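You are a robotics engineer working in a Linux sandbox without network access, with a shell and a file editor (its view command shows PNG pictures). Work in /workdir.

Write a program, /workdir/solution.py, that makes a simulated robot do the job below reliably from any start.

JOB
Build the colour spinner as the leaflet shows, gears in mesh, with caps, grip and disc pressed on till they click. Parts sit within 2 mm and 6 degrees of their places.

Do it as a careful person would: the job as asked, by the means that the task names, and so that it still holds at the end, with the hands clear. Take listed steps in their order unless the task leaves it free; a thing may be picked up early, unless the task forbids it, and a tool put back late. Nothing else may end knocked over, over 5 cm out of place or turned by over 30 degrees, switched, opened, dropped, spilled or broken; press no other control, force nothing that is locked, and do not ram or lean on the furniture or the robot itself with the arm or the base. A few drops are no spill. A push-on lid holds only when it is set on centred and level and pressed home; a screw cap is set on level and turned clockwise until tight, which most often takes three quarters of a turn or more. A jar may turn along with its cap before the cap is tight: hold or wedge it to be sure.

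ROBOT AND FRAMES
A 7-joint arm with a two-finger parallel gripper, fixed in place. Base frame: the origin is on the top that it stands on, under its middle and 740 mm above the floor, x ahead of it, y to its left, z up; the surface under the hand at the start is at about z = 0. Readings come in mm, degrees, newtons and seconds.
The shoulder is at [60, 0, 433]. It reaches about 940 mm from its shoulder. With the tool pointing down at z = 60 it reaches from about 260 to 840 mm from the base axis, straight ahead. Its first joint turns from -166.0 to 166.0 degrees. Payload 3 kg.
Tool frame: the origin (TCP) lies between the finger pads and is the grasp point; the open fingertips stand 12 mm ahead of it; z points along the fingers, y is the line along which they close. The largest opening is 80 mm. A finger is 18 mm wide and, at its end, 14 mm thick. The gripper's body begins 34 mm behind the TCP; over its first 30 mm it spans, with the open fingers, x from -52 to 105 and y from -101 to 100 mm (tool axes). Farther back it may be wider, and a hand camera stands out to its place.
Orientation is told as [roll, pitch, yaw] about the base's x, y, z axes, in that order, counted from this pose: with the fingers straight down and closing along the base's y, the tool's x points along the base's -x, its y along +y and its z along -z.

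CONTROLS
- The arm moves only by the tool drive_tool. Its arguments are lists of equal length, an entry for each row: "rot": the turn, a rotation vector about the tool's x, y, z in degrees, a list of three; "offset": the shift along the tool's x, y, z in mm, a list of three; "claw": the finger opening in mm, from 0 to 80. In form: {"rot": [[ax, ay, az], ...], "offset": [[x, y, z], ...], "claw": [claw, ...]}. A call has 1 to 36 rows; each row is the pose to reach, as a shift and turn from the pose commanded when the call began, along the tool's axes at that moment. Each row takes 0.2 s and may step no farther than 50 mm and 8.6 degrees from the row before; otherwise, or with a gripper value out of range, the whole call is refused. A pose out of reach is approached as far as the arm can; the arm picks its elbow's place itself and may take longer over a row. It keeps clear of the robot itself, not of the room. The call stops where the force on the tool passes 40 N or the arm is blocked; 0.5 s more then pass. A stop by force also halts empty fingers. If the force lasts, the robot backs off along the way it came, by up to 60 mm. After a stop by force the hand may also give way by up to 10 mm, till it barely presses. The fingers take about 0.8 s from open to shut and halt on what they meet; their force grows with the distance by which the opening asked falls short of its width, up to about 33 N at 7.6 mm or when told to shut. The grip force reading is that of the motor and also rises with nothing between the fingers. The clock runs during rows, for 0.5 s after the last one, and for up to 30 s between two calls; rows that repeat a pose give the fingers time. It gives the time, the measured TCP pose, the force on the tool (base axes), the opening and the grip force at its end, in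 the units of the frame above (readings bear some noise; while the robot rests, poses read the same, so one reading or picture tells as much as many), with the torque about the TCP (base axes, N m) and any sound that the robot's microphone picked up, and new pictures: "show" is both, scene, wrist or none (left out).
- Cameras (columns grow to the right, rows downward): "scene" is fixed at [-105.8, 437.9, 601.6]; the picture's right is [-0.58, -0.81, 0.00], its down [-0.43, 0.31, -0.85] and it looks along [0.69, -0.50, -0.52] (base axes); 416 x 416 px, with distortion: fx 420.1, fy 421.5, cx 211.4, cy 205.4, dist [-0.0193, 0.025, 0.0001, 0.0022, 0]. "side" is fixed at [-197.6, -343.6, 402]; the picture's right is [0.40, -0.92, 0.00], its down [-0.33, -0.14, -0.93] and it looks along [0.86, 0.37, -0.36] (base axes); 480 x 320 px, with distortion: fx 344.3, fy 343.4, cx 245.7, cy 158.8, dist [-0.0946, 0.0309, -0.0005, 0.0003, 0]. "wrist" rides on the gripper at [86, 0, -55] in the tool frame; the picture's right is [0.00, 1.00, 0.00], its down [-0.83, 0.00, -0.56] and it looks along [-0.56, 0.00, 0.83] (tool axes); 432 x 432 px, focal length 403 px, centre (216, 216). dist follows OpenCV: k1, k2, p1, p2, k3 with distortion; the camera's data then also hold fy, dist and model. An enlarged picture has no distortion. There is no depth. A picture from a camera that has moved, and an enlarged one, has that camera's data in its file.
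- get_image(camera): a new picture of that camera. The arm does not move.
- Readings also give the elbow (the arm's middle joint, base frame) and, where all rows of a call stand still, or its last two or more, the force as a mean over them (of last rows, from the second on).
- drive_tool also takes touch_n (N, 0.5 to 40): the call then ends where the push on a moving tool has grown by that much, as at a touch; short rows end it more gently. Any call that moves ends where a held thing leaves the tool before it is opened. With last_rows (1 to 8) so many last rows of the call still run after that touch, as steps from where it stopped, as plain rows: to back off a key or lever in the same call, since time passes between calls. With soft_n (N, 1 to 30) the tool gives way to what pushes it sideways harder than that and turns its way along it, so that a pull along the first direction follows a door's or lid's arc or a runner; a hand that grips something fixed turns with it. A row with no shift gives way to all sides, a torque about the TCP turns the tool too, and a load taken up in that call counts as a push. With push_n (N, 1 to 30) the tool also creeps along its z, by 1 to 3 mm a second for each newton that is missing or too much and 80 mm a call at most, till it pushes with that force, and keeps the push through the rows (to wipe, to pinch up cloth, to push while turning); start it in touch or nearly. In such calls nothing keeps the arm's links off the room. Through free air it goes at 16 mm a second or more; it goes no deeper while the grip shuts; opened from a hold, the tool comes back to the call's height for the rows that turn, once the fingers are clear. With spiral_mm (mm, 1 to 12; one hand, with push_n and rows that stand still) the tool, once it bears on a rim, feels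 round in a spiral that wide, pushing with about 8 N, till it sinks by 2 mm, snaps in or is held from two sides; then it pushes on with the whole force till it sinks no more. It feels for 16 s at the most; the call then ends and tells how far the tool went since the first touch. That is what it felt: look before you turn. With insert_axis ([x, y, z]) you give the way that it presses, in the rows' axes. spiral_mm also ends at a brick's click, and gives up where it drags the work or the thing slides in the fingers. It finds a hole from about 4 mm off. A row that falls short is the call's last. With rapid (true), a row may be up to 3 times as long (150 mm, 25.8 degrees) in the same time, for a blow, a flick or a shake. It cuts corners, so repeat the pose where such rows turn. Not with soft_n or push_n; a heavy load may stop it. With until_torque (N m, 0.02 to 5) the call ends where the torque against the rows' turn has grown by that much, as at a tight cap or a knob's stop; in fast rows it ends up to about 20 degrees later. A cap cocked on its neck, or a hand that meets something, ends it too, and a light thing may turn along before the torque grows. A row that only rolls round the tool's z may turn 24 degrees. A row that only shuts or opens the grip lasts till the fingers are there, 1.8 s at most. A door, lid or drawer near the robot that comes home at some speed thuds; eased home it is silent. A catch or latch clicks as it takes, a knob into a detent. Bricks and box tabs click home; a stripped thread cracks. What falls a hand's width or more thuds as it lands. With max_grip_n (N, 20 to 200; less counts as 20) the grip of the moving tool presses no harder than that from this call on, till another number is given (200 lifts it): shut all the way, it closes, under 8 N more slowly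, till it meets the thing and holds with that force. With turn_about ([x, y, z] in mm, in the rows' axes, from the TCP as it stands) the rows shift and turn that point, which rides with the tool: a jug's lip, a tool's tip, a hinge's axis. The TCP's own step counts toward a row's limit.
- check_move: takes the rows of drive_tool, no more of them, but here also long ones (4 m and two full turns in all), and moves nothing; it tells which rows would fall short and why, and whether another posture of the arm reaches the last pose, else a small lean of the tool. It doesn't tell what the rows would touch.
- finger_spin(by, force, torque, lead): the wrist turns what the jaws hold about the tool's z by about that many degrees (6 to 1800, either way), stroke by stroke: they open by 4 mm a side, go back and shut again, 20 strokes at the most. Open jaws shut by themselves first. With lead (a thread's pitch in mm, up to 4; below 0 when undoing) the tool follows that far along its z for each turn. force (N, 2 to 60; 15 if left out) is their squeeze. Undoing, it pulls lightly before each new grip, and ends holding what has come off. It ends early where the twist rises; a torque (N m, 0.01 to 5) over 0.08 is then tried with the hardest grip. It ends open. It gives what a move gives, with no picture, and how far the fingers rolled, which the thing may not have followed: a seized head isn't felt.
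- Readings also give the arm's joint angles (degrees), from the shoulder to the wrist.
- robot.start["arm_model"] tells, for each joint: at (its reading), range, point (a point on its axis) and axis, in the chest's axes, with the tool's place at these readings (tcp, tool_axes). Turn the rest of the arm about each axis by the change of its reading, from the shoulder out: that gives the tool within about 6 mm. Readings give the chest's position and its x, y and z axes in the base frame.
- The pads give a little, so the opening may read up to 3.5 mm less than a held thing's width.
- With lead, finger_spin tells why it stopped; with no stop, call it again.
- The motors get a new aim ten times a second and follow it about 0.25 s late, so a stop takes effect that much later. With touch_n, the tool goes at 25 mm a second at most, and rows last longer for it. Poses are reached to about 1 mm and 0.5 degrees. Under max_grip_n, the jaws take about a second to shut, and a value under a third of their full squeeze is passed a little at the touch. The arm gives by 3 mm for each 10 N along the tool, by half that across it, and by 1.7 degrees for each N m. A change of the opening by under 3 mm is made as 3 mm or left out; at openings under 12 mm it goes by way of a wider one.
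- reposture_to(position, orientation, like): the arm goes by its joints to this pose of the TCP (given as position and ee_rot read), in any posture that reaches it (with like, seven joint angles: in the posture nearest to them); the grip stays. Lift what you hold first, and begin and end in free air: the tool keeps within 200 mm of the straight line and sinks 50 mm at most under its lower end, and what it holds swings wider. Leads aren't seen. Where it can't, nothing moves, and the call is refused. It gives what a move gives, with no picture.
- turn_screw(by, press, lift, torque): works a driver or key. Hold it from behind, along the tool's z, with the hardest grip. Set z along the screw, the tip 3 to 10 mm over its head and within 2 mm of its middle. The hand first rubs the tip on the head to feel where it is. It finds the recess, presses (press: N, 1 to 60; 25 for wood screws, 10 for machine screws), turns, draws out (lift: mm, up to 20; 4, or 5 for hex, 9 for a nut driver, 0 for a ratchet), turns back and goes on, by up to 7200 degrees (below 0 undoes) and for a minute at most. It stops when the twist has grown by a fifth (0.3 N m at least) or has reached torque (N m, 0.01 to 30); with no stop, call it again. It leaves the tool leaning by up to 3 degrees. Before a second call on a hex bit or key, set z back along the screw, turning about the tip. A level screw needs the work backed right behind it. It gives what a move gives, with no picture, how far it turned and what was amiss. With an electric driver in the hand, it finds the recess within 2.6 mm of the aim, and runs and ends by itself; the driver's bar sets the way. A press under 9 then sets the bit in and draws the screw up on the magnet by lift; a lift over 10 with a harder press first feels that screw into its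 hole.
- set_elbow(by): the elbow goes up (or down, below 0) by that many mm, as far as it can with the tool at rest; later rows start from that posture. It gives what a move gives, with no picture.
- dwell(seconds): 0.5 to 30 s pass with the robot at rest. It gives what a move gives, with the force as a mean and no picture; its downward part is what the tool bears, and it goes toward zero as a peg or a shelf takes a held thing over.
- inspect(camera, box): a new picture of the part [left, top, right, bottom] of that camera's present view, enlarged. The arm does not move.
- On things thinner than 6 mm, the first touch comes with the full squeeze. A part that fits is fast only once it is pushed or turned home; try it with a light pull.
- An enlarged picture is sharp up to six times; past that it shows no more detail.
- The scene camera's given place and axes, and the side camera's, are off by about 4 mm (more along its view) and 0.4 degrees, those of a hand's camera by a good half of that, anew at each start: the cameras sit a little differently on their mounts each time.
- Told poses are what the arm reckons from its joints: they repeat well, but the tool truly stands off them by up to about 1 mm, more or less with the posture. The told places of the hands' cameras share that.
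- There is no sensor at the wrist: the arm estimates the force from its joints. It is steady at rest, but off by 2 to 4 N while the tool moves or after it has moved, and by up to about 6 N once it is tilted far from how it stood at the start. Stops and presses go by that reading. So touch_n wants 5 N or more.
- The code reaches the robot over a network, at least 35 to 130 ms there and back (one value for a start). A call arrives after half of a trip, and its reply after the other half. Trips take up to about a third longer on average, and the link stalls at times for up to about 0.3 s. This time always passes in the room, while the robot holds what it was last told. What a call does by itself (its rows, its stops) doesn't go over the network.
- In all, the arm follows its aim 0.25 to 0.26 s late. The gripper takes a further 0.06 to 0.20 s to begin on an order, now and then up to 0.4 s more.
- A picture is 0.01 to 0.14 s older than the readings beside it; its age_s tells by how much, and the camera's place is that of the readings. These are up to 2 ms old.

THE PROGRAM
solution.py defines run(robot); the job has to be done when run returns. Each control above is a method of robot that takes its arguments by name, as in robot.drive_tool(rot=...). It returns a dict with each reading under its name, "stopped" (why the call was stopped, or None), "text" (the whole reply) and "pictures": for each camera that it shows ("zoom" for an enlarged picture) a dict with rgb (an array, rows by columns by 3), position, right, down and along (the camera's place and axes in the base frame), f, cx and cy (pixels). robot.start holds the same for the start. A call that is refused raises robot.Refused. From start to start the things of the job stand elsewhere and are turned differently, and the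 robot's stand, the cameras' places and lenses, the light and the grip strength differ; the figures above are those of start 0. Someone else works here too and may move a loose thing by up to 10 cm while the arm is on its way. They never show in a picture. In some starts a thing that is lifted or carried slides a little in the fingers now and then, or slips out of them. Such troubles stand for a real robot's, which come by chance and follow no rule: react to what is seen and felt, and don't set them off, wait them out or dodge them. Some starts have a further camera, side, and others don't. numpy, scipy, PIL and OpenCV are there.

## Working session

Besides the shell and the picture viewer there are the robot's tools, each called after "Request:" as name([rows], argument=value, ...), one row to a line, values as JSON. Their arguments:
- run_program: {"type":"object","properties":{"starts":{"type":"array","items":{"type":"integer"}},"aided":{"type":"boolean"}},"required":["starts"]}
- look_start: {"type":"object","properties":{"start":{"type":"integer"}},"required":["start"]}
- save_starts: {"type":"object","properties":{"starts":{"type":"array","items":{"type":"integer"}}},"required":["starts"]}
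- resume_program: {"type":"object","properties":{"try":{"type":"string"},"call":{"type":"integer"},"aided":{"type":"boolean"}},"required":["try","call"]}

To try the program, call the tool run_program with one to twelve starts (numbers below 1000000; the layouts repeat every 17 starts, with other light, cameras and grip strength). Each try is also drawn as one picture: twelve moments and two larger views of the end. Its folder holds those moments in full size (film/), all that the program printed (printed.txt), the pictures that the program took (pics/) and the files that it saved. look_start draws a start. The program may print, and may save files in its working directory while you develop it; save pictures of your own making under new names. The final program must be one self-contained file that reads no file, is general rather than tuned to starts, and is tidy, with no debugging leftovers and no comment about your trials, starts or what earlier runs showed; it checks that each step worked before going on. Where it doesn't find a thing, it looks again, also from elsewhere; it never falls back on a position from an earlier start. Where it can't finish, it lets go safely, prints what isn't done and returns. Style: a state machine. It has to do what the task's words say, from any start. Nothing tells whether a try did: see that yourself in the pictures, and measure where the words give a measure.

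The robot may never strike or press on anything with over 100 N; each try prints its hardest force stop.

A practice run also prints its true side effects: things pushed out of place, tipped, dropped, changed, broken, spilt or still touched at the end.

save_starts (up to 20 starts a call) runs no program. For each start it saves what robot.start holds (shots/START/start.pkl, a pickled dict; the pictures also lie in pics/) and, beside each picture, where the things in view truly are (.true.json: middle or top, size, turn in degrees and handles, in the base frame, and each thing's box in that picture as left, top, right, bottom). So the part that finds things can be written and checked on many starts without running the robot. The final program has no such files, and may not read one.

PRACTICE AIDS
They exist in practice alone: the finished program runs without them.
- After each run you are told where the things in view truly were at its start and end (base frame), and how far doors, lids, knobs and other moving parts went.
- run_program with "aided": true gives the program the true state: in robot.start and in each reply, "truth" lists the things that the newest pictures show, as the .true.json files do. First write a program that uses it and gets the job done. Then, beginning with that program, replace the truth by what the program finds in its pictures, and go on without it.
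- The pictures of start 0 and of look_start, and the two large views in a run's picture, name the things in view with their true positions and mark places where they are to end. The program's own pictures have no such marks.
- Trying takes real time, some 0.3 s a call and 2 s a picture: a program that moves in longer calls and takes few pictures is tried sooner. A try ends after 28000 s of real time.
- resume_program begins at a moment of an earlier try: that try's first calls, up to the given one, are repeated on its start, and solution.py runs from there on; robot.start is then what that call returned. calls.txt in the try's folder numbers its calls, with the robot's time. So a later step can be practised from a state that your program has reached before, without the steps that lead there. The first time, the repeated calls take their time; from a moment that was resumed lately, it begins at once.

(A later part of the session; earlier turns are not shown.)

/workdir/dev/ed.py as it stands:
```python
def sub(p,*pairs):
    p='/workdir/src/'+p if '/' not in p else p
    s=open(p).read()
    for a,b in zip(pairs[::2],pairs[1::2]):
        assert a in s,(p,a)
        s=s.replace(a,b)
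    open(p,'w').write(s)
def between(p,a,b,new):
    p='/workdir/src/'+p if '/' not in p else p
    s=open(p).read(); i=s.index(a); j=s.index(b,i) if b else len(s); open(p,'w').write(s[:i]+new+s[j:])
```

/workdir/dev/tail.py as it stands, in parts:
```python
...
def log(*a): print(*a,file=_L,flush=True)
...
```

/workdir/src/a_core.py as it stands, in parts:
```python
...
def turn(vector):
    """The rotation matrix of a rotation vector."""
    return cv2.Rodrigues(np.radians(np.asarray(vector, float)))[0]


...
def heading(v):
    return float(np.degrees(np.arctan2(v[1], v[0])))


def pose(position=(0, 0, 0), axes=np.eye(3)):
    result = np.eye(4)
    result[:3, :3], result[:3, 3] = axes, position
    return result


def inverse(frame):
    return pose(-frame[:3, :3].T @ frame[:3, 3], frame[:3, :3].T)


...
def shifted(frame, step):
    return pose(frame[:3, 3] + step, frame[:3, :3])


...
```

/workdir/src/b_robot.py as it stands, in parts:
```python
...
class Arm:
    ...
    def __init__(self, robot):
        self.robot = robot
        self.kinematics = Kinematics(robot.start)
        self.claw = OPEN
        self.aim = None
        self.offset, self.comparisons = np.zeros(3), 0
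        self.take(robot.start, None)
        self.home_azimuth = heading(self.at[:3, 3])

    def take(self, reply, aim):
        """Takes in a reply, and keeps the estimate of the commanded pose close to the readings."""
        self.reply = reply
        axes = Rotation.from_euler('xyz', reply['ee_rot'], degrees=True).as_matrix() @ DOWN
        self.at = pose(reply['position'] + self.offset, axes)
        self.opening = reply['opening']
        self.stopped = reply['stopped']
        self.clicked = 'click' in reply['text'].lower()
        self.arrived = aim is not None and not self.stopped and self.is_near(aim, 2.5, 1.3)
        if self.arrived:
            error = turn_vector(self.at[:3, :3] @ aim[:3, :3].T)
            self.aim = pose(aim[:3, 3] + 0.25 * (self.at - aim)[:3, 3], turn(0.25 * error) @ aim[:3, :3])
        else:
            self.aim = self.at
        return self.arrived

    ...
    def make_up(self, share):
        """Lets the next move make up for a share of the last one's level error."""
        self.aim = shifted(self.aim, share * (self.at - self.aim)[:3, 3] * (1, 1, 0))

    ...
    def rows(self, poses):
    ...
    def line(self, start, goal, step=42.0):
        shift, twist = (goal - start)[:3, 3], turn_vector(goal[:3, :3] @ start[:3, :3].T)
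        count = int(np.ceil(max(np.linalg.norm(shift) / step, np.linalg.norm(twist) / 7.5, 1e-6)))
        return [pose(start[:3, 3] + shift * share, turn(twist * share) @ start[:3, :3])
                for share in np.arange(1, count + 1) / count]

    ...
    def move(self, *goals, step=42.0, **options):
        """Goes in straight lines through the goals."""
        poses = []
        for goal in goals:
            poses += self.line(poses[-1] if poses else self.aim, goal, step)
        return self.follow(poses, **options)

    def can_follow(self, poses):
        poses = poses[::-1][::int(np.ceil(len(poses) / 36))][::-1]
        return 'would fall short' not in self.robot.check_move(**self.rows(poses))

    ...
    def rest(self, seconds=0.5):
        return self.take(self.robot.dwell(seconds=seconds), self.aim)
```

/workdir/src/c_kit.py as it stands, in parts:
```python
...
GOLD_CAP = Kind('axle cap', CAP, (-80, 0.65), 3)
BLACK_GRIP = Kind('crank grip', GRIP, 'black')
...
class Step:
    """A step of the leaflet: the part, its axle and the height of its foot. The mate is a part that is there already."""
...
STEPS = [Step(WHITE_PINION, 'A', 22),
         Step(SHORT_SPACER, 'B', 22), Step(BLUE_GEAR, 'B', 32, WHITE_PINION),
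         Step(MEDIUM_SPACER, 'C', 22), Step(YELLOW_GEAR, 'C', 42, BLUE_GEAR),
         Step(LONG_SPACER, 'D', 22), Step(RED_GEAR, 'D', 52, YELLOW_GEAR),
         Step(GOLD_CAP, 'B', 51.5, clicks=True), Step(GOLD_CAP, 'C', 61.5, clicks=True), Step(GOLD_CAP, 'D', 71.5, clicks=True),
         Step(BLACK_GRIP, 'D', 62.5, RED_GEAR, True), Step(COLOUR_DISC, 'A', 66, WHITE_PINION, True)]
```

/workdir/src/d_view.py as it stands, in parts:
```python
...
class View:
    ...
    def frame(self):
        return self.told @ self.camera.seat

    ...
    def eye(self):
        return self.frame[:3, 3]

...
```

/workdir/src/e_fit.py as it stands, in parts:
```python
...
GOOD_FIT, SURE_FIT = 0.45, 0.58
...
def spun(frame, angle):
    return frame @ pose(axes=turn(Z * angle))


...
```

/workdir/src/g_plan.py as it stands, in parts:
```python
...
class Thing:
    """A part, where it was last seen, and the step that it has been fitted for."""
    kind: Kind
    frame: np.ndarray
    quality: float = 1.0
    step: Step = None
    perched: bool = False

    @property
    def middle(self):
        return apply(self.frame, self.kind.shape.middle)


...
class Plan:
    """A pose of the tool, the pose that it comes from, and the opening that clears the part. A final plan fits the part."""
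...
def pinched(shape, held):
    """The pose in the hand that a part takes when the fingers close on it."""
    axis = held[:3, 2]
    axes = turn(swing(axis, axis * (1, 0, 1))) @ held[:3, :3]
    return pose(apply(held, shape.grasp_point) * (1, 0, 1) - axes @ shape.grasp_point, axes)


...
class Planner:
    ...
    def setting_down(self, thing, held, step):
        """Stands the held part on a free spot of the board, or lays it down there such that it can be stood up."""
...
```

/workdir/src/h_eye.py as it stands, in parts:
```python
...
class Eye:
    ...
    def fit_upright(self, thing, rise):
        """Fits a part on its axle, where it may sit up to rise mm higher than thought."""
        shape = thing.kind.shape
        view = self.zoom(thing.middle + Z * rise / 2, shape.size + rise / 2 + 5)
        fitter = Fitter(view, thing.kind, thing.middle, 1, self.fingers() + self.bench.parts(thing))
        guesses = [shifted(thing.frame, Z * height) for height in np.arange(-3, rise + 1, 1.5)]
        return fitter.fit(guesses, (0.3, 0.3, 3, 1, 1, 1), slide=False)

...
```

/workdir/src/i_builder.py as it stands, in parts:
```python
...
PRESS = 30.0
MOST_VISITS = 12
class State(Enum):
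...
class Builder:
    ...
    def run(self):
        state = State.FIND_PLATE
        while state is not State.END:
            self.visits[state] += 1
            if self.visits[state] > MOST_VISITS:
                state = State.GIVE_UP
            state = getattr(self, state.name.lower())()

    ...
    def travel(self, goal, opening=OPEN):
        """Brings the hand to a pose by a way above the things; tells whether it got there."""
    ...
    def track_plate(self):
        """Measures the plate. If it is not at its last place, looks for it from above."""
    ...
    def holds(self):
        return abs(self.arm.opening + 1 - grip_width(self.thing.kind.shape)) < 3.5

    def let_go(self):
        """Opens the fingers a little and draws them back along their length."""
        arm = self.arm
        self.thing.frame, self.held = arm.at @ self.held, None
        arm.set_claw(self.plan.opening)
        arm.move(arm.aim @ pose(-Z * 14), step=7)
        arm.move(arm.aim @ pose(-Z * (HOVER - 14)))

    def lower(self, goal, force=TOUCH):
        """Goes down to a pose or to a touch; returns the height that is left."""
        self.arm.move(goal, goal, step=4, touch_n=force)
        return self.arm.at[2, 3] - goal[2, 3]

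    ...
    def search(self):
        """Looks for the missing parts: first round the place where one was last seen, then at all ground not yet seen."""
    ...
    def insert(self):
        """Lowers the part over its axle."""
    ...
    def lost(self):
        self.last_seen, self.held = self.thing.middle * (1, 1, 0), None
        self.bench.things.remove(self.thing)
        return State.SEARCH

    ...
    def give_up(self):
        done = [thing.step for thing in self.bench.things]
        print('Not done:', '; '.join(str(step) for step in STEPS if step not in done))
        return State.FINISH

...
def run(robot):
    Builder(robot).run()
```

```bash
cd /workdir; cat src/i_builder.py; cat dev/tail.py; cat dev/build.sh dev/lg.sh dev/ed.py
```

```text
# ---------------------------------------------------------------- the job

TOUCH = 16.0
PRESS = 30.0
MOST_VISITS = 12


class State(Enum):
    FIND_PLATE = auto()
    CALIBRATE = auto()
    SURVEY = auto()
    NEXT_STEP = auto()
    SEARCH = auto()
    APPROACH = auto()
    GRASP = auto()
    CARRY = auto()
    SET_DOWN = auto()
    INSERT = auto()
    PRESS = auto()
    VERIFY = auto()
    LOST = auto()
    GIVE_UP = auto()
    FINISH = auto()
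    END = auto()


class Builder:
    """The state machine. Each state is a method that returns the next state."""

    def __init__(self, robot):
        self.arm, self.bench = Arm(robot), Bench()
        self.eye, self.planner = Eye(self.arm, self.bench), Planner(self.arm, self.bench)
        self.step = self.thing = self.held = self.plan = self.source = self.last_seen = None
        self.visits = Counter()

    def run(self):
        state = State.FIND_PLATE
        while state is not State.END:
            self.visits[state] += 1
            if self.visits[state] > MOST_VISITS:
                state = State.GIVE_UP
            state = getattr(self, state.name.lower())()

    # -- moves that several states share

    def travel(self, goal, opening=OPEN):
        """Brings the hand to a pose by a way above the things; tells whether it got there."""
        arm, carried = self.arm, self.thing if self.held is not None else None
        arm.claw = arm.claw if carried else opening
        balls = np.vstack([body_balls(), finger_balls(round(arm.opening)), finger_balls(round(max(arm.opening, arm.claw)))])
        if carried:
            balls = np.vstack([balls, moved_balls(self.held, carried.kind.shape.balls)])
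        arm.raise_elbow()
        path = self.planner.route(goal, balls, self.bench.solids(carried))
        arrived = path and arm.can_follow(path) and arm.follow(path + [goal])
        if carried:
            carried.frame = arm.at @ self.held
        if not arrived:
            self.planner.failed.append(goal)
        return arrived

    def look_at(self, target, distance, yaws, slants):
        for _ in range(3):
            plan = self.planner.viewpoint(target, distance, yaws, slants, 0 if self.held is None else 14)
            if not plan:
                return False
            if self.travel(plan.tool):
                return self.arm.rest()
        return False

    def any_yaw(self):
        return heading(-self.arm.aim[:3, 0]) + np.arange(0, 360, 30)

    def measure_plate(self):
        """Measures the plate from the side of its letters; tells whether it was there."""
        plate = self.bench.plate
        yaws = heading(plate[:3, 1]) + np.array([0, 20, -20, 40, -40, 60, -60])
        if self.look_at(apply(plate, (0, -10, 35)), 200, yaws, (42, 32, 50, 20)) and self.eye.track_plate():
            return True
        self.planner.failed.append(self.arm.aim)
        return False

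    def track_plate(self):
        """Measures the plate. If it is not at its last place, looks for it from above."""
        bench, last = self.bench, self.bench.plate
        for _ in range(3):
            if self.measure_plate():
                return True
            if self.look_at(last[:3, 3], 450, self.any_yaw(), (0, 10, 20)):
                score, plate = find_plate(self.eye.picture())
                if score > 0.4 and distance_between(plate, last) < 150:
                    bench.move_plate(shifted(plate, Z * last[2, 3]))
                    if self.measure_plate():
                        return True
                    bench.move_plate(last)
        return False

    def holds(self):
        return abs(self.arm.opening + 1 - grip_width(self.thing.kind.shape)) < 3.5

    def let_go(self):
        """Opens the fingers a little and draws them back along their length."""
        arm = self.arm
        self.thing.frame, self.held = arm.at @ self.held, None
        arm.set_claw(self.plan.opening)
        arm.move(arm.aim @ pose(-Z * 14), step=7)
        arm.move(arm.aim @ pose(-Z * (HOVER - 14)))

    def lower(self, goal, force=TOUCH):
        """Goes down to a pose or to a touch; returns the height that is left."""
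        self.arm.move(goal, goal, step=4, touch_n=force)
        return self.arm.at[2, 3] - goal[2, 3]

    # -- finding the kit

    def find_plate(self):
        arm, bench = self.arm, self.bench
        bench.plate = None
        if arm.at[2, 3] < 380:
            arm.move(shifted(arm.aim, Z * (390 - arm.aim[2, 3])))
        places = list(product((480, 640), sorted((0, 45, -45, 90, -90), key=lambda azimuth: abs(azimuth - arm.home_azimuth))))
        radius, azimuth = places[(self.visits[State.FIND_PLATE] - 1) % len(places)]
        if self.look_at(turn(Z * azimuth) @ (radius, 0, 0), 570, [azimuth], (8, 16, 24)):
            view = self.eye.picture()
            score, plate = find_plate(view)
            if score > 0.6:
                bench.plate = bench.board = plate
                return State.CALIBRATE
        return State.FIND_PLATE

    def calibrate(self):
        """Measures the plate's place and the camera's seat from the marks on the plate, seen from several sides."""
        bench, camera = self.bench, self.eye.camera
        grey = board_grey(self.eye.whole, bench.plate)
        camera.gains = grey[1] / grey
        yaw, sightings = heading(-bench.plate[:3, 0]), []
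        for turned, slant, distance in ((0, 34, 230), (0, 50, 230), (90, 34, 230), (90, 5, 230), (180, 34, 230), (180, 34, 170)):
            target = apply(bench.plate, (0, -15, PLATE_TOP))
            if self.look_at(target, distance, yaw + turned + np.array([0, -30, 30]), slant + np.array([0, -10, 10, -20])):
                view = self.eye.zoom(target, 95)
                sightings.append((view, see_marks(view, bench.plate, 10)))
                if sum(len(marks) for _, marks in sightings) >= 2:
                    bench.plate, _ = adjust(sightings, bench.plate, camera)
        sightings = [(view, see_marks(view, bench.plate, 3, bench.axles())) for view, _ in sightings]
        if sum(len(marks) for _, marks in sightings) >= 12:
            bench.plate, misfit = adjust(sightings, bench.plate, camera)
            if misfit < 0.4:
                bench.board = bench.plate
                return State.SURVEY
        camera.seat = np.eye(4)
        return State.FIND_PLATE

    def survey(self):
        """Finds the leaflet and the parts from above."""
        bench = self.bench
        yaws = heading(-bench.plate[:3, 0]) + np.array([0, 180, 30, 150, -30, 210, 60, 120])
        if self.look_at(apply(bench.plate, (0, 60, 0)), 600, yaws, (0, 10, -10, 20)):
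            score, leaflet = find_leaflet([self.eye.picture()], bench.plate)
            bench.leaflet = leaflet if score > 0.5 else None
        for x in (-220, 0, 220):
            if bench.missing(SURE_FIT) and self.look_at(apply(bench.plate, (x, 10, 0)), 470, yaws, (0, 10, -10, 20)):
                self.eye.scan()
        return State.SEARCH if bench.missing() else State.NEXT_STEP

    def search(self):
        """Looks for the missing parts: first round the place where one was last seen, then at all ground not yet seen."""
        bench = self.bench
        cells = grid(bench.board, (-460, -200), (460, 240), 20, 8).reshape(-1, 3)
        cells = cells[np.min([solid.distance(cells) for solid in bench.tall_solids()], axis=0) > 0]
        origin = bench.plate[:3, 3] if self.last_seen is None else self.last_seen
        for slants in ((0, 15, 30, 45), (35, 50, 20)):
            unseen = cells
            while len(unseen) and bench.missing():
                near = np.linalg.norm(unseen[:, None] - unseen, axis=2) < 70
                target = unseen[np.argmax(near.sum(1) * np.exp(-np.linalg.norm(unseen - origin, axis=1) / 120))]
                done = np.linalg.norm(unseen - target, axis=1) < 45
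                if self.look_at(target, 340, self.any_yaw(), slants):
                    view = self.eye.scan(plate_too=self.last_seen is not None)
                    done |= view.shows(view.project(unseen), 35) & ~view.hidden(unseen, self.eye.blockers())
                unseen = unseen[~done]
            self.eye.mistakes.clear()
        return State.NEXT_STEP if not self.step or bench.loose(self.step.kind) else State.GIVE_UP

    # -- one step of the leaflet

    def next_step(self):
        done = [thing.step for thing in self.bench.things]
        step = next((step for step in STEPS if step not in done), None)
        if step is not self.step:
            self.step = step
            self.visits.clear()
            self.planner.failed.clear()
        if not step:
            return State.FINISH
        loose = self.bench.loose(step.kind)
        if not loose:
            return State.SEARCH
        self.thing = min(loose, key=lambda thing: gap(thing.middle, self.bench.plate[:3, 3]))
        return State.APPROACH

    def approach(self):
        """Brings the open hand over the part and measures it from there."""
        thing, plan = self.thing, self.planner.grasp(self.thing, self.step)
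        if plan:
            if not (self.travel(plan.hover, plan.opening) and self.arm.rest()):
                return State.APPROACH
        elif not self.look_at(thing.middle, 200, self.any_yaw(), (34, 20, 45, 5)):
            return State.GIVE_UP
        if not self.eye.locate(thing):
            self.eye.mistakes.append((thing.kind, thing.middle))
            return State.LOST
        self.plan = self.planner.grasp(thing, self.step)
        if self.plan and self.arm.is_near(self.plan.hover, 10, 12):
            return State.GRASP
        return State.APPROACH if self.plan or plan else State.GIVE_UP

    def grasp(self):
        arm, plan = self.arm, self.plan
        arm.claw = plan.opening
        arm.move(plan.hover, plan.hover)
        if not arm.move(plan.tool, plan.tool, step=5, touch_n=8) and not arm.is_near(plan.tool, 2.5, 2):
            self.planner.failed.append(plan.hover)
            arm.move(plan.hover)
            return State.APPROACH
        arm.set_claw(0)
        if not self.holds():
            arm.set_claw(plan.opening)
            arm.move(plan.hover)
            return State.APPROACH
        self.held, self.source = pinched(self.thing.kind.shape, inverse(plan.tool) @ self.thing.frame), plan
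        rise = 8
        if self.thing.perched:
            rise += self.bench.seat(self.step)[1] - self.thing.frame[2, 3]
        arm.move(shifted(arm.aim, Z * rise), step=6)
        if arm.arrived:
            arm.move(shifted(plan.hover, Z * rise), step=20)
        self.thing.perched = self.plate_checked = False
        return State.CARRY

    def placing(self):
        return (self.planner.fitting(self.thing, self.held, self.step)
                or self.planner.setting_down(self.thing, self.held, self.step))

    def carry(self):
        """Brings the part over its place, and measures there how it sits in the fingers."""
        arm = self.arm
        plan = self.placing()
        if not plan:
            return State.GIVE_UP
        arrived = self.holds() and self.travel(plan.hover) and arm.rest()
        if not self.holds():
            return State.LOST
        if not arrived:
            return State.CARRY
        held = self.eye.fit_held(self.thing, self.held)
        self.held = self.held if held is None else held
        self.thing.frame = arm.at @ self.held
        if plan.final and not self.eye.sight(self.step) and not self.plate_checked:
            self.plate_checked = True
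            return State.CARRY if self.track_plate() else State.GIVE_UP
        self.plan = self.placing()
        if not (self.plan and arm.is_near(self.plan.hover, 12, 20)):
            return State.CARRY
        return State.INSERT if self.plan.final else State.SET_DOWN

    def set_down(self):
        """Puts the part on the board, to take it again in a better way."""
        arm, plan, thing = self.arm, self.plan, self.thing
        arm.move(plan.hover, shifted(plan.tool, Z * 14), step=15)
        self.lower(plan.tool, 6)
        if not self.holds():
            return State.LOST
        self.let_go()
        thing.frame = settled(thing.kind.shape, thing.frame)
        return State.APPROACH

    def insert(self):
        """Lowers the part over its axle."""
        arm, plan, step = self.arm, self.plan, self.step
        seat, tip = self.bench.seat(step)
        over = shifted(plan.tool, Z * (tip - (plan.tool @ self.held)[2, 3]))
        arm.move(shifted(over, Z * 28), step=15)
        for height in (10, 2.5):
            arm.move(*[shifted(over, Z * height)] * 2, step=12)
            arm.make_up(0.5)
        goal = shifted(plan.tool, -Z)
        for attempt in range(5):
            left = self.lower(goal)
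            foot = (arm.at @ self.held)[2, 3]
            if not self.holds():
                return State.LOST
            if foot > tip - 2.5:
                arm.press(10, spiral_mm=4)
            elif left < 2.5 or step.clicks:
                break
            elif step.meshes and attempt:
                twist = pose(seat[:3, 3], turn(Z * step.kind.shape.pitch * (-1) ** attempt * 0.35 * attempt)) @ pose(-seat[:3, 3])
                arm.move(shifted(arm.aim, Z * 3), twist @ shifted(arm.aim, Z * 3))
            goal = shifted(arm.at, Z * (goal - arm.at)[2, 3])
        if step.clicks:
            return State.PRESS
        self.let_go()
        return State.VERIFY

    def press(self):
        self.arm.press(PRESS)
        self.arm.move(shifted(self.arm.at, Z * 0.5))
        self.let_go()
        return State.VERIFY

    def verify(self):
        """Looks whether the part sits at its place."""
        if not self.track_plate():
            return State.GIVE_UP
        thing, (seat, tip) = self.thing, self.bench.seat(self.step)
        thing.frame = spun(seat, heading((inverse(seat) @ thing.frame)[:, 0]))
        fit = self.eye.fit_upright(thing, tip - seat[2, 3])
        if fit.quality < GOOD_FIT:
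            return State.LOST
        if fit.frame[2, 3] - seat[2, 3] > 1.5:
            thing.frame, thing.perched = fit.frame, True
            return State.APPROACH
        thing.frame, thing.step, thing.quality = spun(seat, heading((inverse(seat) @ fit.frame)[:, 0])), self.step, 1.0
        return State.NEXT_STEP

    def lost(self):
        self.last_seen, self.held = self.thing.middle * (1, 1, 0), None
        self.bench.things.remove(self.thing)
        return State.SEARCH

    # -- the end

    def give_up(self):
        done = [thing.step for thing in self.bench.things]
        print('Not done:', '; '.join(str(step) for step in STEPS if step not in done))
        return State.FINISH

    def finish(self):
        self.arm.move(shifted(self.arm.aim, Z * 60))
        return State.END


def run(robot):
    Builder(robot).run()


# ---- development only
import pickle, time, traceback
_L=open('log.txt','w'); _VIEWS=[]; _B=[None]
np.set_printoptions(precision=1,suppress=True,linewidth=200)
def log(*a): print(*a,file=_L,flush=True)
def _d(T): return '%s y%.0f p%.0f r%.0f'%(T[:3,3],lean_and_yaw(T[:3,:3])[1],np.degrees(np.arcsin(np.clip(T[2,0],-1,1))),np.degrees(np.arcsin(np.clip(T[2,1],-1,1))))
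def _p(T):
    P=_B[0].bench.plate; F=inverse(P)@T; return '%s tilt%.1f spin%.1f'%(F[:3,3],angle_between(F[:3,2],Z),heading(F[:3,0] if F[2,2]>.7 else F[:3,2]))
class _Robot:
    def __init__(s,r): s.r=r; s.start=r.start; s.Refused=r.Refused; s.n=0; s.truth=[]
    def __getattr__(s,name):
        def call(**k):
            s.n+=1
            try: r=getattr(s.r,name)(**k)
            except s.r.Refused as e: log('   REFUSED',s.n,name,e); raise
            if name=='check_move':
                t=r if isinstance(r,str) else r['text']
                if 'would fall short' in t: log('   CHECK',s.n,t[:300])
                return t
            s.truth=r.get('truth',s.truth)
            if name in('get_image','inspect'): return r
            ex=[l for l in r['text'].split('\n') if l.split(':')[0] not in('time','position','ee_rot','contact_force','moment','opening','grasp_force','joint angles','elbow','chest position','chest axes','mean force') and not l.startswith('joints allow')]
            o={a:b for a,b in k.items() if a not in('rot','offset','claw','insert_axis')}
            if ex or (o and name!='dwell'): log('   #%d'%s.n,name[:5],o,'t%.0f'%r['time'],r['position'],'F',r['contact_force'],'op',r['opening'],' | '.join(e[:170].replace('the force on the tool changed by as much as was asked; the commanded pose now lies on the row\'s line, as far along as the tool got','touch') for e in ex))
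            return r
        return call
def _wrap(cls,name,after):
    f=getattr(cls,name)
    def g(s,*a,**k):
        t=time.process_time(); r=f(s,*a,**k); after(s,r,a,time.process_time()-t); return r
    setattr(cls,name,g)
def _state(s,r,a,t): log('>',r.name,'#%d t%.0f cpu%.0f'%(s.arm.robot.n,s.arm.reply['time'],time.process_time()),s.step if r is State.APPROACH else '')
for _s in State:
    if _s is not State.END: _wrap(Builder,_s.name.lower(),_state)
_wrap(Builder,'travel',lambda s,r,a,t: r or log('   TRAVEL FAILED',_d(a[0]),'at',_d(s.arm.at),s.arm.reply['joint angles']))
_wrap(Planner,'route',lambda s,r,a,t: r or log('   NO ROUTE'))
for _n in('grasp','fitting','setting_down'):
    _wrap(Planner,_n,lambda s,r,a,t,n=_n: len(a)>(2 if n=='grasp' else 3) or log('   plan',n,r and (_d(r.tool)+' c%.0f'%r.cost),'%.1fs'%t))
_zoom=Eye.zoom
def _z(s,*a):
    v=_zoom(s,*a); s.last=v; return v
Eye.zoom=_z
def _keep(s,tag,kind,frame,q,**k):
    v=s.last; n=len(_VIEWS); _VIEWS.append(dict(tag=tag,kind=kind.name,frame=frame,q=q,raw=v.raw.astype(np.uint8),told=v.told,f=v.f,centre=v.centre,at=s.arm.at,opening=s.arm.opening,plate=s.bench.plate,seat=s.camera.seat,gains=s.camera.gains,things=[(t.kind.name,t.frame) for t in s.bench.things],**k))
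    tr=''
    if frame is not None:
        m=apply(frame,kind.shape.middle); c=[np.array(t['centre'])-m for t in s.arm.robot.truth if 'centre' in t and (t['name']==kind.name or t['name']=='double gear' and kind.shape is DOUBLE_GEAR)]
        if c: tr='truth-fit %s'%min(c,key=np.linalg.norm)
    return 'v%d %s %s q%.2f'%(n,tag,kind.name,q),tr
def _a(s,r,a,t): h,tr=_keep(s,'loose',a[0],r.frame,r.quality,spot=a[1],slack=a[2]); log('  ',h,_p(r.frame),tr,'%.1fs'%t)
_wrap(Eye,'fit_loose',_a)
def _b(s,r,a,t): h,tr=_keep(s,'upright',a[0].kind,r.frame,r.quality,guess=a[0].frame,rise=a[1]); log('  ',h,_p(r.frame),tr,'%.1fs'%t)
_wrap(Eye,'fit_upright',_b)
_Q=[None]
_wrap(Fitter,'fit',lambda s,r,a,t:_Q.__setitem__(0,r))
def _c(s,r,a,t):
    h,tr=_keep(s,'held',a[0].kind,_Q[0].frame,_Q[0].quality,guess=a[1]); g=a[0].kind.shape.grasp_point
    log('  ',h,'none' if r is None else 'moved %s turned %s'%(apply(r,g)-apply(a[1],g),swing(a[1][:3,2],r[:3,2])),tr,'%.1fs'%t)
_wrap(Eye,'fit_held',_c)
def _e(s,r,a,t):
    k=s.bench.mate(a[0]).kind if a[0].mate and a[0].clicks else AXLE_TIP
    h,tr=_keep(s,'sight',k,_Q[0].frame,_Q[0].quality); log('  ',h,r)
_wrap(Eye,'sight',_e)
_wrap(Eye,'track_plate',lambda s,r,a,t: r or log('  ',_keep(s,'PLATE NOT TRACKED',AXLE_TIP,None,0)))
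_mp=Bench.move_plate
def _m(s,f): d=inverse(s.plate)@f; log('   plate moved %.2f %.2f %.2fdeg'%(d[0,3],d[1,3],heading(d[:3,0]))); _mp(s,f)
Bench.move_plate=_m
def run(robot):
    b=_B[0]=Builder(_Robot(robot))
    try: b.run()
    except Exception: traceback.print_exc(limit=-3,file=_L); print('CRASH',traceback.format_exc()[-300:])
    finally:
        _L.flush(); pickle.dump(dict(views=_VIEWS,plate=b.bench.plate,leaflet=b.bench.leaflet),open('views.pkl','wb'))
#!/bin/bash
cd /workdir; cat src/*.py > solution.py; [ "$1" = final ] || cat dev/tail.py >> solution.py; [ -n "$2" ] && cat $2 >> solution.py; python3 -m py_compile solution.py && rm -rf __pycache__
#!/bin/bash
# lg.sh run-dir [from-pattern]
sed -n "/${2:-.}/,\$p" /workdir/runs/$1/log.txt | grep -v -E "^> (GRASP|CARRY|INSERT|VERIFY|NEXT|PRESS|SET_D)|touch_n': 8.*[0-9] $|set_e|plan fitting .* c[0-9] " | sed -e "s/drive //; s/'//g; s/  */ /g; s/stopped in row/row/" | cut -c1-${3:-200}
def sub(p,*pairs):
    p='/workdir/src/'+p if '/' not in p else p
    s=open(p).read()
    for a,b in zip(pairs[::2],pairs[1::2]):
        assert a in s,(p,a)
        s=s.replace(a,b)
    open(p,'w').write(s)
def between(p,a,b,new):
    p='/workdir/src/'+p if '/' not in p else p
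    s=open(p).read(); i=s.index(a); j=s.index(b,i) if b else len(s); open(p,'w').write(s[:i]+new+s[j:])
```

```bash
cd /workdir; ls runs | tail -5; ls runs/$(ls runs | tail -1); ls runs/$(ls runs | tail -1)/film; ls pics | head -30; dev/lg.sh $(ls runs | tail -1) "crank grip on" 220 | tail -40
```

```text
010_start33
011_start0
012_start0
013_start0
014_start0
calls.txt
film
film.png
log.txt
pics
printed.txt
solution.py
views.pkl
00_0s.png
01_24s.png
02_56s.png
03_82s.png
04_111s.png
05_139s.png
06_185s.png
07_235s.png
08_293s.png
09_366s.png
10_481s.png
11_570s.png
g.png
h.png
leaf.png
scenes0.png
scenes1.png
> APPROACH #343 t443 cpu79 crank grip on the crank gear
 plan grasp [443.6 56. 30.7] y-58 p44 r-10 c146 1.5s
 v60 loose crank grip q0.80 [ 68.7 -127.4 19.5] tilt90.1 spin127.9 truth-fit [0.6 0.5 0.4] 0.4s
 plan grasp [440.8 56.2 30.7] y-58 p44 r-10 c139 1.3s
 plan fitting None 0.0s
 plan setting_down [453.8 48.7 29.2] y-153 p-36 r0 c35 0.6s
 v61 held crank grip q0.74 moved [-0.6 -0.1 1.1] turned [-0.2 -0.2 0.2] truth-fit [0.1 0.3 0.7] 0.2s
 plan fitting None 0.0s
 plan setting_down [444.8 49.1 29.8] y-153 p-36 r-0 c27 0.1s
 #360 {touch_n: 6} t476 [445.5, 49.6, 29.7] F [0.2, 2.2, 0.6] op 13.9 
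> APPROACH #363 t479 cpu83 crank grip on the crank gear
 plan grasp [436.1 44.8 28. ] y-133 p-0 r0 c2 0.6s
 NO ROUTE
 TRAVEL FAILED [436.1 44.8 83. ] y-133 p-0 r0 at [473.8 63.2 74.5] y-153 p-36 r-0 [-1.6, 39.4, 12.3, 122.0, -20.5, 56.5, -179.4]
> APPROACH #364 t481 cpu86 crank grip on the crank gear
 plan grasp [436.1 44.8 28. ] y147 p0 r0 c4 0.7s
 v62 loose crank grip q0.85 [ 60.8 -106.4 12.1] tilt0.2 spin-177.6 truth-fit [-1. 0.5 0.5] 0.4s
 plan grasp [437.9 45.5 28.1] y147 p0 r-0 c0 0.5s
 v63 held crank grip q0.81 moved [-0.8 0.1 0.4] turned [0. 0.5 0. ] truth-fit [0.2 0.2 1.4] 0.2s
 plate moved 0.33 0.27 -0.00deg
 v64 sight crank gear q0.62 True
 #382 {touch_n: 16.0} t508 [427.8, -60.2, 79.6] F [-2.5, 1.5, 6.7] op 14.1 
 #383 {push_n: 30.0} t510 [427.7, -60.1, 77.7] F [-7.2, 0.5, 29.2] op 14.1 heard: snap
 plate moved -0.36 -1.09 0.04deg
 v65 upright crank grip q0.84 [69.6 -0.8 63.3] tilt0.1 spin-147.9 truth-fit [-0.6 -0.9 0.3] 0.3s
> APPROACH #393 t526 cpu89 colour disc on the tall pinion
 plan grasp [606.3 36.4 26.5] y-71 p-0 r0 c4 0.9s
 v66 loose colour disc q0.81 [-107.1 -101.6 11.9] tilt0.0 spin-179.0 truth-fit [-0.6 0.4 0.5] 0.2s
 plan grasp [605.6 37.6 26.5] y-71 p-0 r0 c3 0.9s
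 v67 held colour disc q0.62 moved [-0. 0.1 -0.1] turned [0.1 0.2 0. ] truth-fit [-0.8 0.2 0.1] 0.2s
 plate moved -0.21 -0.13 -0.00deg
 v68 sight tall pinion q0.65 True
 #412 {touch_n: 16.0} t550 [548.7, -62.3, 85.5] F [-1.7, 1.9, 14.8] op 50.8 
 #413 {push_n: 10, spiral_mm: 4} t557 [546.3, -61.6, 81.3] F [0.8, -0.6, 3.0] op 50.8 the tool went since the first touch: [-2.8, 0.7, -4.0] | row 10: it sank and bears again, or is held from two sides; the commanded pos
 #414 {touch_n: 16.0} t558 [546.5, -61.6, 81.1] F [0.5, -0.1, 6.2] op 50.8 
 #415 {push_n: 30.0} t561 [546.5, -61.5, 79.8] F [-7.7, 1.5, 27.6] op 50.8 heard: snap
 plate moved 2.10 -0.08 0.41deg
 v69 upright colour disc q0.75 [-51.8 0.1 65.9] tilt0.2 spin-179.4 truth-fit [-0.1 1.2 0.6] 0.2s
> FINISH #424 t568 cpu92 
> END #425 t570 cpu92 
```

View /workdir/runs/014_start0/film.png

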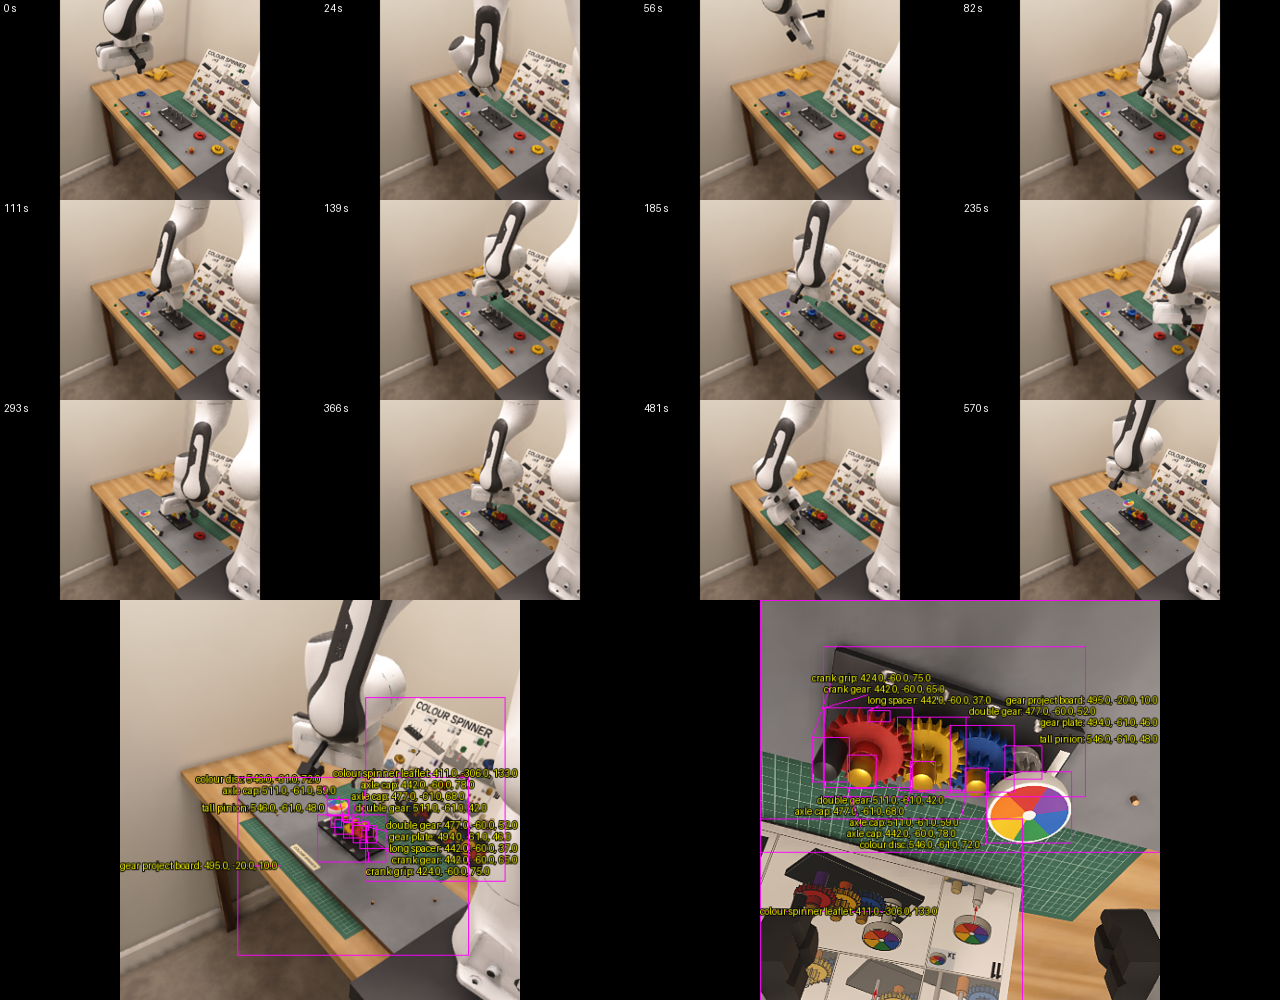

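View /workdir/pics/leaf.png

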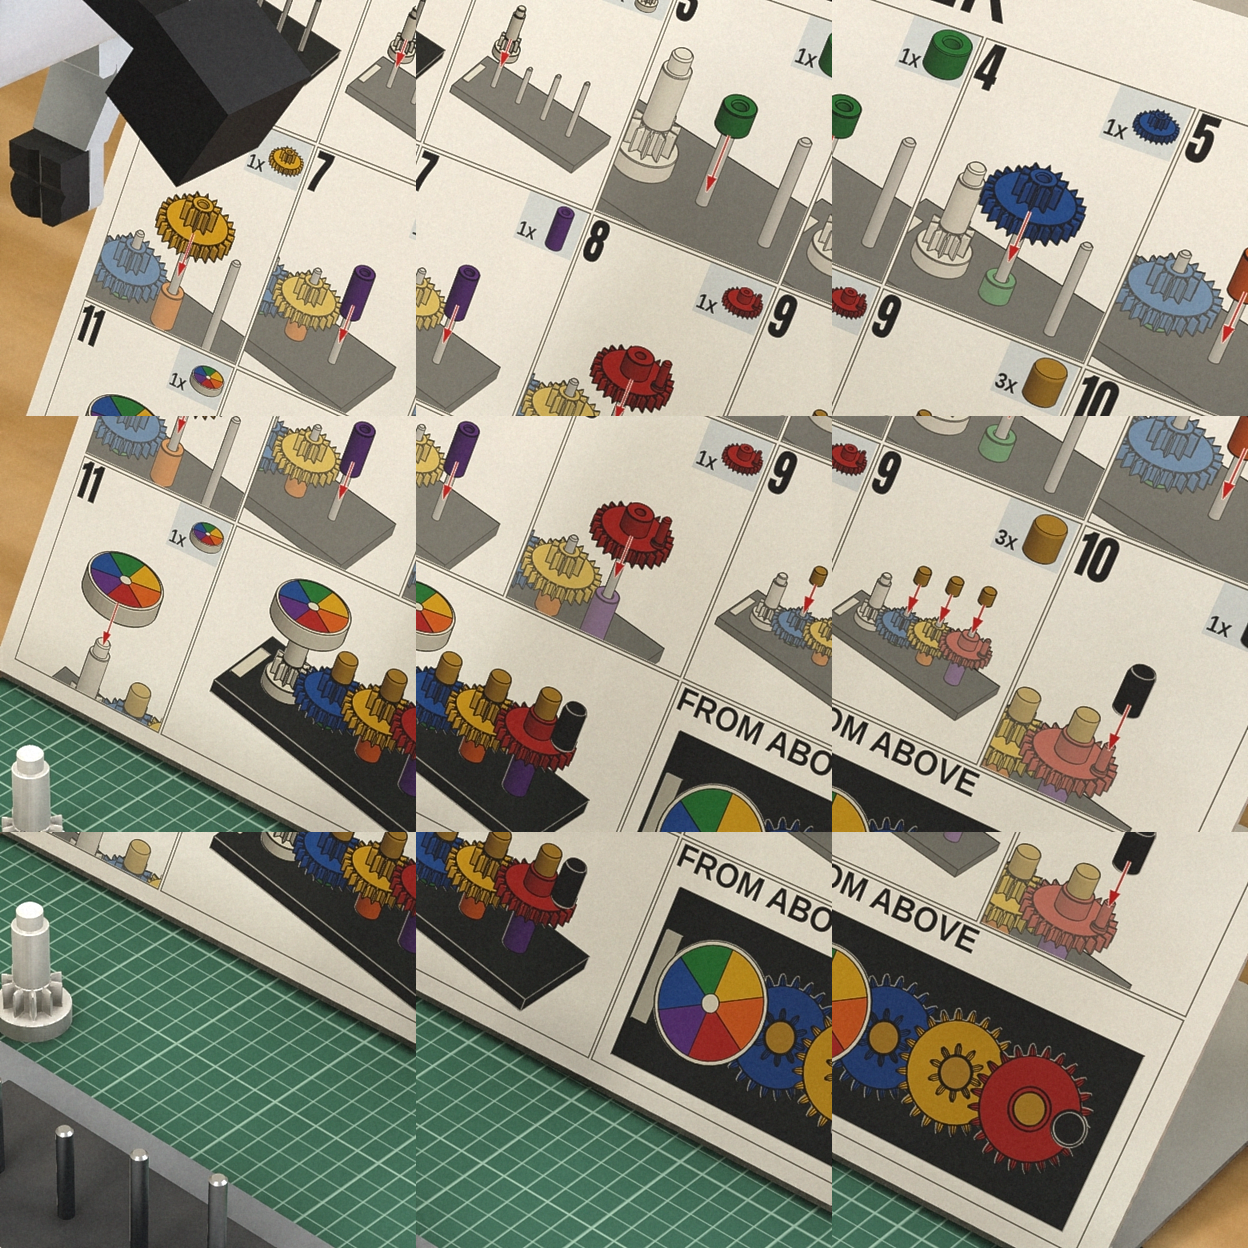

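```bash
cd /workdir; cat > /tmp/e.py <<'EOF'
import sys; sys.path.insert(0,'dev')
from ed import *
sub('b_robot.py',"self.clicked = 'click' in reply['text'].lower()","self.clicks += any(line.startswith('heard') and ('snap' in line or 'click' in line) for line in reply['text'].splitlines())",
"        self.aim = None\n","        self.aim, self.clicks = None, 0\n",
"self.robot.check_move(**self.rows(poses))","str(self.robot.check_move(**self.rows(poses)))")
sub('c_kit.py',"Step(GOLD_CAP, 'B', 51.5, clicks=True), Step(GOLD_CAP, 'C', 61.5, clicks=True), Step(GOLD_CAP, 'D', 71.5, clicks=True)",
"Step(GOLD_CAP, 'B', 52, clicks=True), Step(GOLD_CAP, 'C', 61.7, clicks=True), Step(GOLD_CAP, 'D', 71.7, clicks=True)","Step(BLACK_GRIP, 'D', 62.5,","Step(BLACK_GRIP, 'D', 63.2,")
sub('g_plan.py',"    perched: bool = False\n","    perched: bool = False\n    clicked: bool = False\n")
sub('i_builder.py',"self.plan = self.source = self.last_seen = None\n","self.plan = self.last_seen = None\n        self.plate_checked = False\n",
"""        state = State.FIND_PLATE
        while state is not State.END:
            self.visits[state] += 1
            if self.visits[state] > MOST_VISITS:
                state = State.GIVE_UP
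            state = getattr(self, state.name.lower())()
""","""        state = State.FIND_PLATE
        while state is not State.END:
            self.visits[state] += 1
            if self.visits[state] > MOST_VISITS:
                state = {State.GIVE_UP: State.FINISH, State.FINISH: State.END}.get(state, State.GIVE_UP)
                continue
            try:
                state = getattr(self, state.name.lower())()
            except self.arm.robot.Refused:
                self.arm.rest()
""",
"""        self.held, self.source = pinched(self.thing.kind.shape, inverse(plan.tool) @ self.thing.frame), plan
""","""        self.held = pinched(self.thing.kind.shape, inverse(plan.tool) @ self.thing.frame)
        if self.thing.perched and self.step.clicks:
            return State.PRESS
""")
between('i_builder.py',"    def insert(self):","    def lost(self):",'''    def insert(self):
        """Lowers the part over its axle. It feels for the bore where it meets the tip, and for the gaps where it meets teeth."""
        arm, plan, step = self.arm, self.plan, self.step
        seat, tip = self.bench.seat(step)
        over = shifted(plan.tool, Z * (tip - (plan.tool @ self.held)[2, 3]))
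        arm.move(shifted(over, Z * 28), step=15)
        for height in (10, 2.5):
            arm.move(*[shifted(over, Z * height)] * 2, step=12)
            arm.make_up(0.5)
        goal, arm.clicks = shifted(plan.tool, -Z), 0
        for attempt in range(5):
            left = self.lower(goal)
            if not self.holds():
                return State.LOST
            if (arm.at @ self.held)[2, 3] > tip - (1.2 if step.clicks else 2.5):
                if attempt:
                    arm.move(shifted(arm.aim, Z * 20), step=8)
                    return State.CARRY
                arm.press(10, spiral_mm=4)
            elif left < 2.5 or step.clicks:
                break
            elif step.meshes and attempt:
                arm.move(shifted(arm.aim, Z * 3))
                self.twist(step.kind.shape.pitch * (-1) ** attempt * 0.35 * attempt)
            goal = shifted(arm.at, Z * (goal - arm.at)[2, 3])
        if step.clicks:
            return State.PRESS
        pin_astray = heading((inverse(seat) @ arm.at @ self.held)[:, 0])
        if step.kind.shape.cranked and left < 2.5 and 2 < abs(pin_astray) < 12:
            arm.move(shifted(arm.at, Z * 0.3))
            self.twist(-pin_astray)
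        self.let_go()
        return State.VERIFY

    def press(self):
        """Presses till the part clicks."""
        arm = self.arm
        for options in ({}, {'spiral_mm': 2}):
            if not arm.clicks:
                arm.press(PRESS, **options)
        if not arm.clicks:
            arm.move(shifted(arm.at, Z * 0.5))
            self.lower(shifted(arm.aim, -Z * 22), HARDEST_PRESS)
        self.thing.clicked, arm.clicks = arm.clicks > 0, 0
        arm.move(shifted(arm.at, Z * 0.5))
        self.let_go()
        return State.VERIFY

    def verify(self):
        """Looks whether the part sits at its place. One that should have clicked is pressed once more if it did not."""
        if not self.track_plate():
            return State.GIVE_UP
        thing, (seat, tip) = self.thing, self.bench.seat(self.step)
        thing.frame = spun(seat, heading((inverse(seat) @ thing.frame)[:, 0]))
        fit = self.eye.fit_upright(thing, tip - seat[2, 3])
        if fit.quality < GOOD_FIT and not thing.clicked:
            return State.LOST
        silent = self.step.clicks and self.visits[State.PRESS] < 2
        if not thing.clicked and (silent or fit.frame[2, 3] - seat[2, 3] > 1.5):
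            thing.frame, thing.perched = fit.frame, True
            return State.APPROACH
        thing.frame = spun(seat, heading((inverse(seat) @ fit.frame)[:, 0]))
        thing.step, thing.quality, thing.perched = self.step, 1.0, False
        return State.NEXT_STEP

''')
sub('i_builder.py',"PRESS = 30.0\n","PRESS, HARDEST_PRESS = 30.0, 38.0\n",
"    # -- finding the kit\n",'''    def twist(self, angle):
        """Turns the held part about its axle."""
        axle = self.bench.seat(self.step)[0][:3, 3]
        self.arm.move(pose(axle, turn(Z * angle)) @ pose(-axle) @ self.arm.aim)

    # -- finding the kit
''')
between('i_builder.py',"    def give_up(self):","def run(robot):",'''    def give_up(self):
        """Puts down what the hand holds."""
        arm = self.arm
        if self.held is not None:
            self.plan = self.planner.setting_down(self.thing, self.held, self.step)
            if not (self.plan and self.travel(self.plan.hover)):
                self.plan = Plan(0, shifted(arm.aim, -Z * arm.aim[2, 3]), opening=arm.opening + 10)
            self.lower(self.plan.tool, 6)
            self.let_go()
        return State.FINISH

    def finish(self):
        """Takes the hand clear, and tells what is not done."""
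        arm = self.arm
        self.travel(shifted(arm.aim, Z * np.clip(200 - arm.aim[2, 3], 0, 120)))
        done = [thing.step for thing in self.bench.things]
        left = [str(step) for step in STEPS if step not in done]
        print('Not done: ' + '; '.join(left) if left else 'The colour spinner is built.')
        return State.END


''')
EOF
python3 /tmp/e.py; dev/build.sh; cat > dev/an.py <<'EOF'
#!/usr/bin/env python3
"""an.py run-number... : terse summary of runs"""
import sys,glob,re,os
SH={'APPROACH':'a','GRASP':'g','CARRY':'c','INSERT':'i','VERIFY':'v','PRESS':'p','SET_DOWN':'D','LOST':'L','SEARCH':'S','GIVE_UP':'!','FINISH':'F','END':'','NEXT_STEP':' ','FIND_PLATE':'f','CALIBRATE':'k','SURVEY':'u'}
args=[a for a in sys.argv[1:] if not a.startswith('-')]; verbose='-q' not in sys.argv
nums=[]
for a in args:
    if '-' in a: x,y=a.split('-'); nums+=range(int(x),int(y)+1)
    else: nums.append(int(a))
for n in nums:
    for d in glob.glob('/workdir/runs/%03d_*'%n):
        if not os.path.exists(d+'/log.txt'): print(os.path.basename(d),'no log'); continue
        L=open(d+'/log.txt').read().split('\n'); seq=''; notes=[]; step=''; last=''
        for l in L:
            l=l.strip()
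            if l.startswith('>'):
                w=l.split(); seq+=SH.get(w[1],w[1]); last=' '.join(w[2:5])
                if w[1]=='APPROACH': step=' '.join(w[5:7])+w[-1][-1:]
                continue
            m=re.search(r' q(\d\.\d\d)',l); bad=False
            if re.search(r'REFUSED|CHECK|FAILED|NO ROUTE|NOT TRACKED|Traceback|Error|spiral|thud|blocked|force passed|left the|plan grasp None|setting_down None',l): bad=True
            if m and re.search(r'held|upright|sight',l) and (float(m[1])<0.5 or 'False' in l or 'none' in l): bad=True
            mm=re.match(r'plate moved (\S+) (\S+) (\S+)deg',l)
            if mm and (abs(float(mm[1]))+abs(float(mm[2]))>2.5 or abs(float(mm[3]))>1): bad=True
            if "touch_n': 8" in l and 'touch' in l.split('op')[-1]: bad=True
            mm=re.search(r'moved \[(.*?)\] turned \[(.*?)\]',l)
            if mm and (max(abs(float(x)) for x in mm[1].split())>2.5 or max(abs(float(x)) for x in mm[2].split())>4): bad=True
            if bad: notes.append('    %s| %s'%(step,re.sub(r' +',' ',l).replace('drive ','').replace("'",'')[:150]))
        print(os.path.basename(d),last,seq.replace('agciv','.').replace('agcipv',':').replace(' ','_').replace('._','.').replace(':_',':'))
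        if verbose: print('\n'.join(notes[:14]+['    +%d more'%(len(notes)-14)]*(len(notes)>14))) if notes else None
EOF
chmod +x dev/an.py; dev/an.py 14
```

```text
014_start0 #425 t570 cpu92 ku_.......:::agcDa::F
    tall pinionA| #88 {push_n: 10, spiral_mm: 4} t111 [548.2, -61.9, 61.0] F [2.5, -1.8, 0.8] op 13.1 the tool went since the first touch: [0.5, -2.0, 0.0] | stopped in
    tall pinionA| plate moved -0.68 1.51 -1.04deg
    crank gripr| NO ROUTE
    crank gripr| TRAVEL FAILED [436.1 44.8 83. ] y-133 p-0 r0 at [473.8 63.2 74.5] y-153 p-36 r-0 [-1.6, 39.4, 12.3, 122.0, -20.5, 56.5, -179.4]
    colour discn| #413 {push_n: 10, spiral_mm: 4} t557 [546.3, -61.6, 81.3] F [0.8, -0.6, 3.0] op 50.8 the tool went since the first touch: [-2.8, 0.7, -4.0] | stopped 
```

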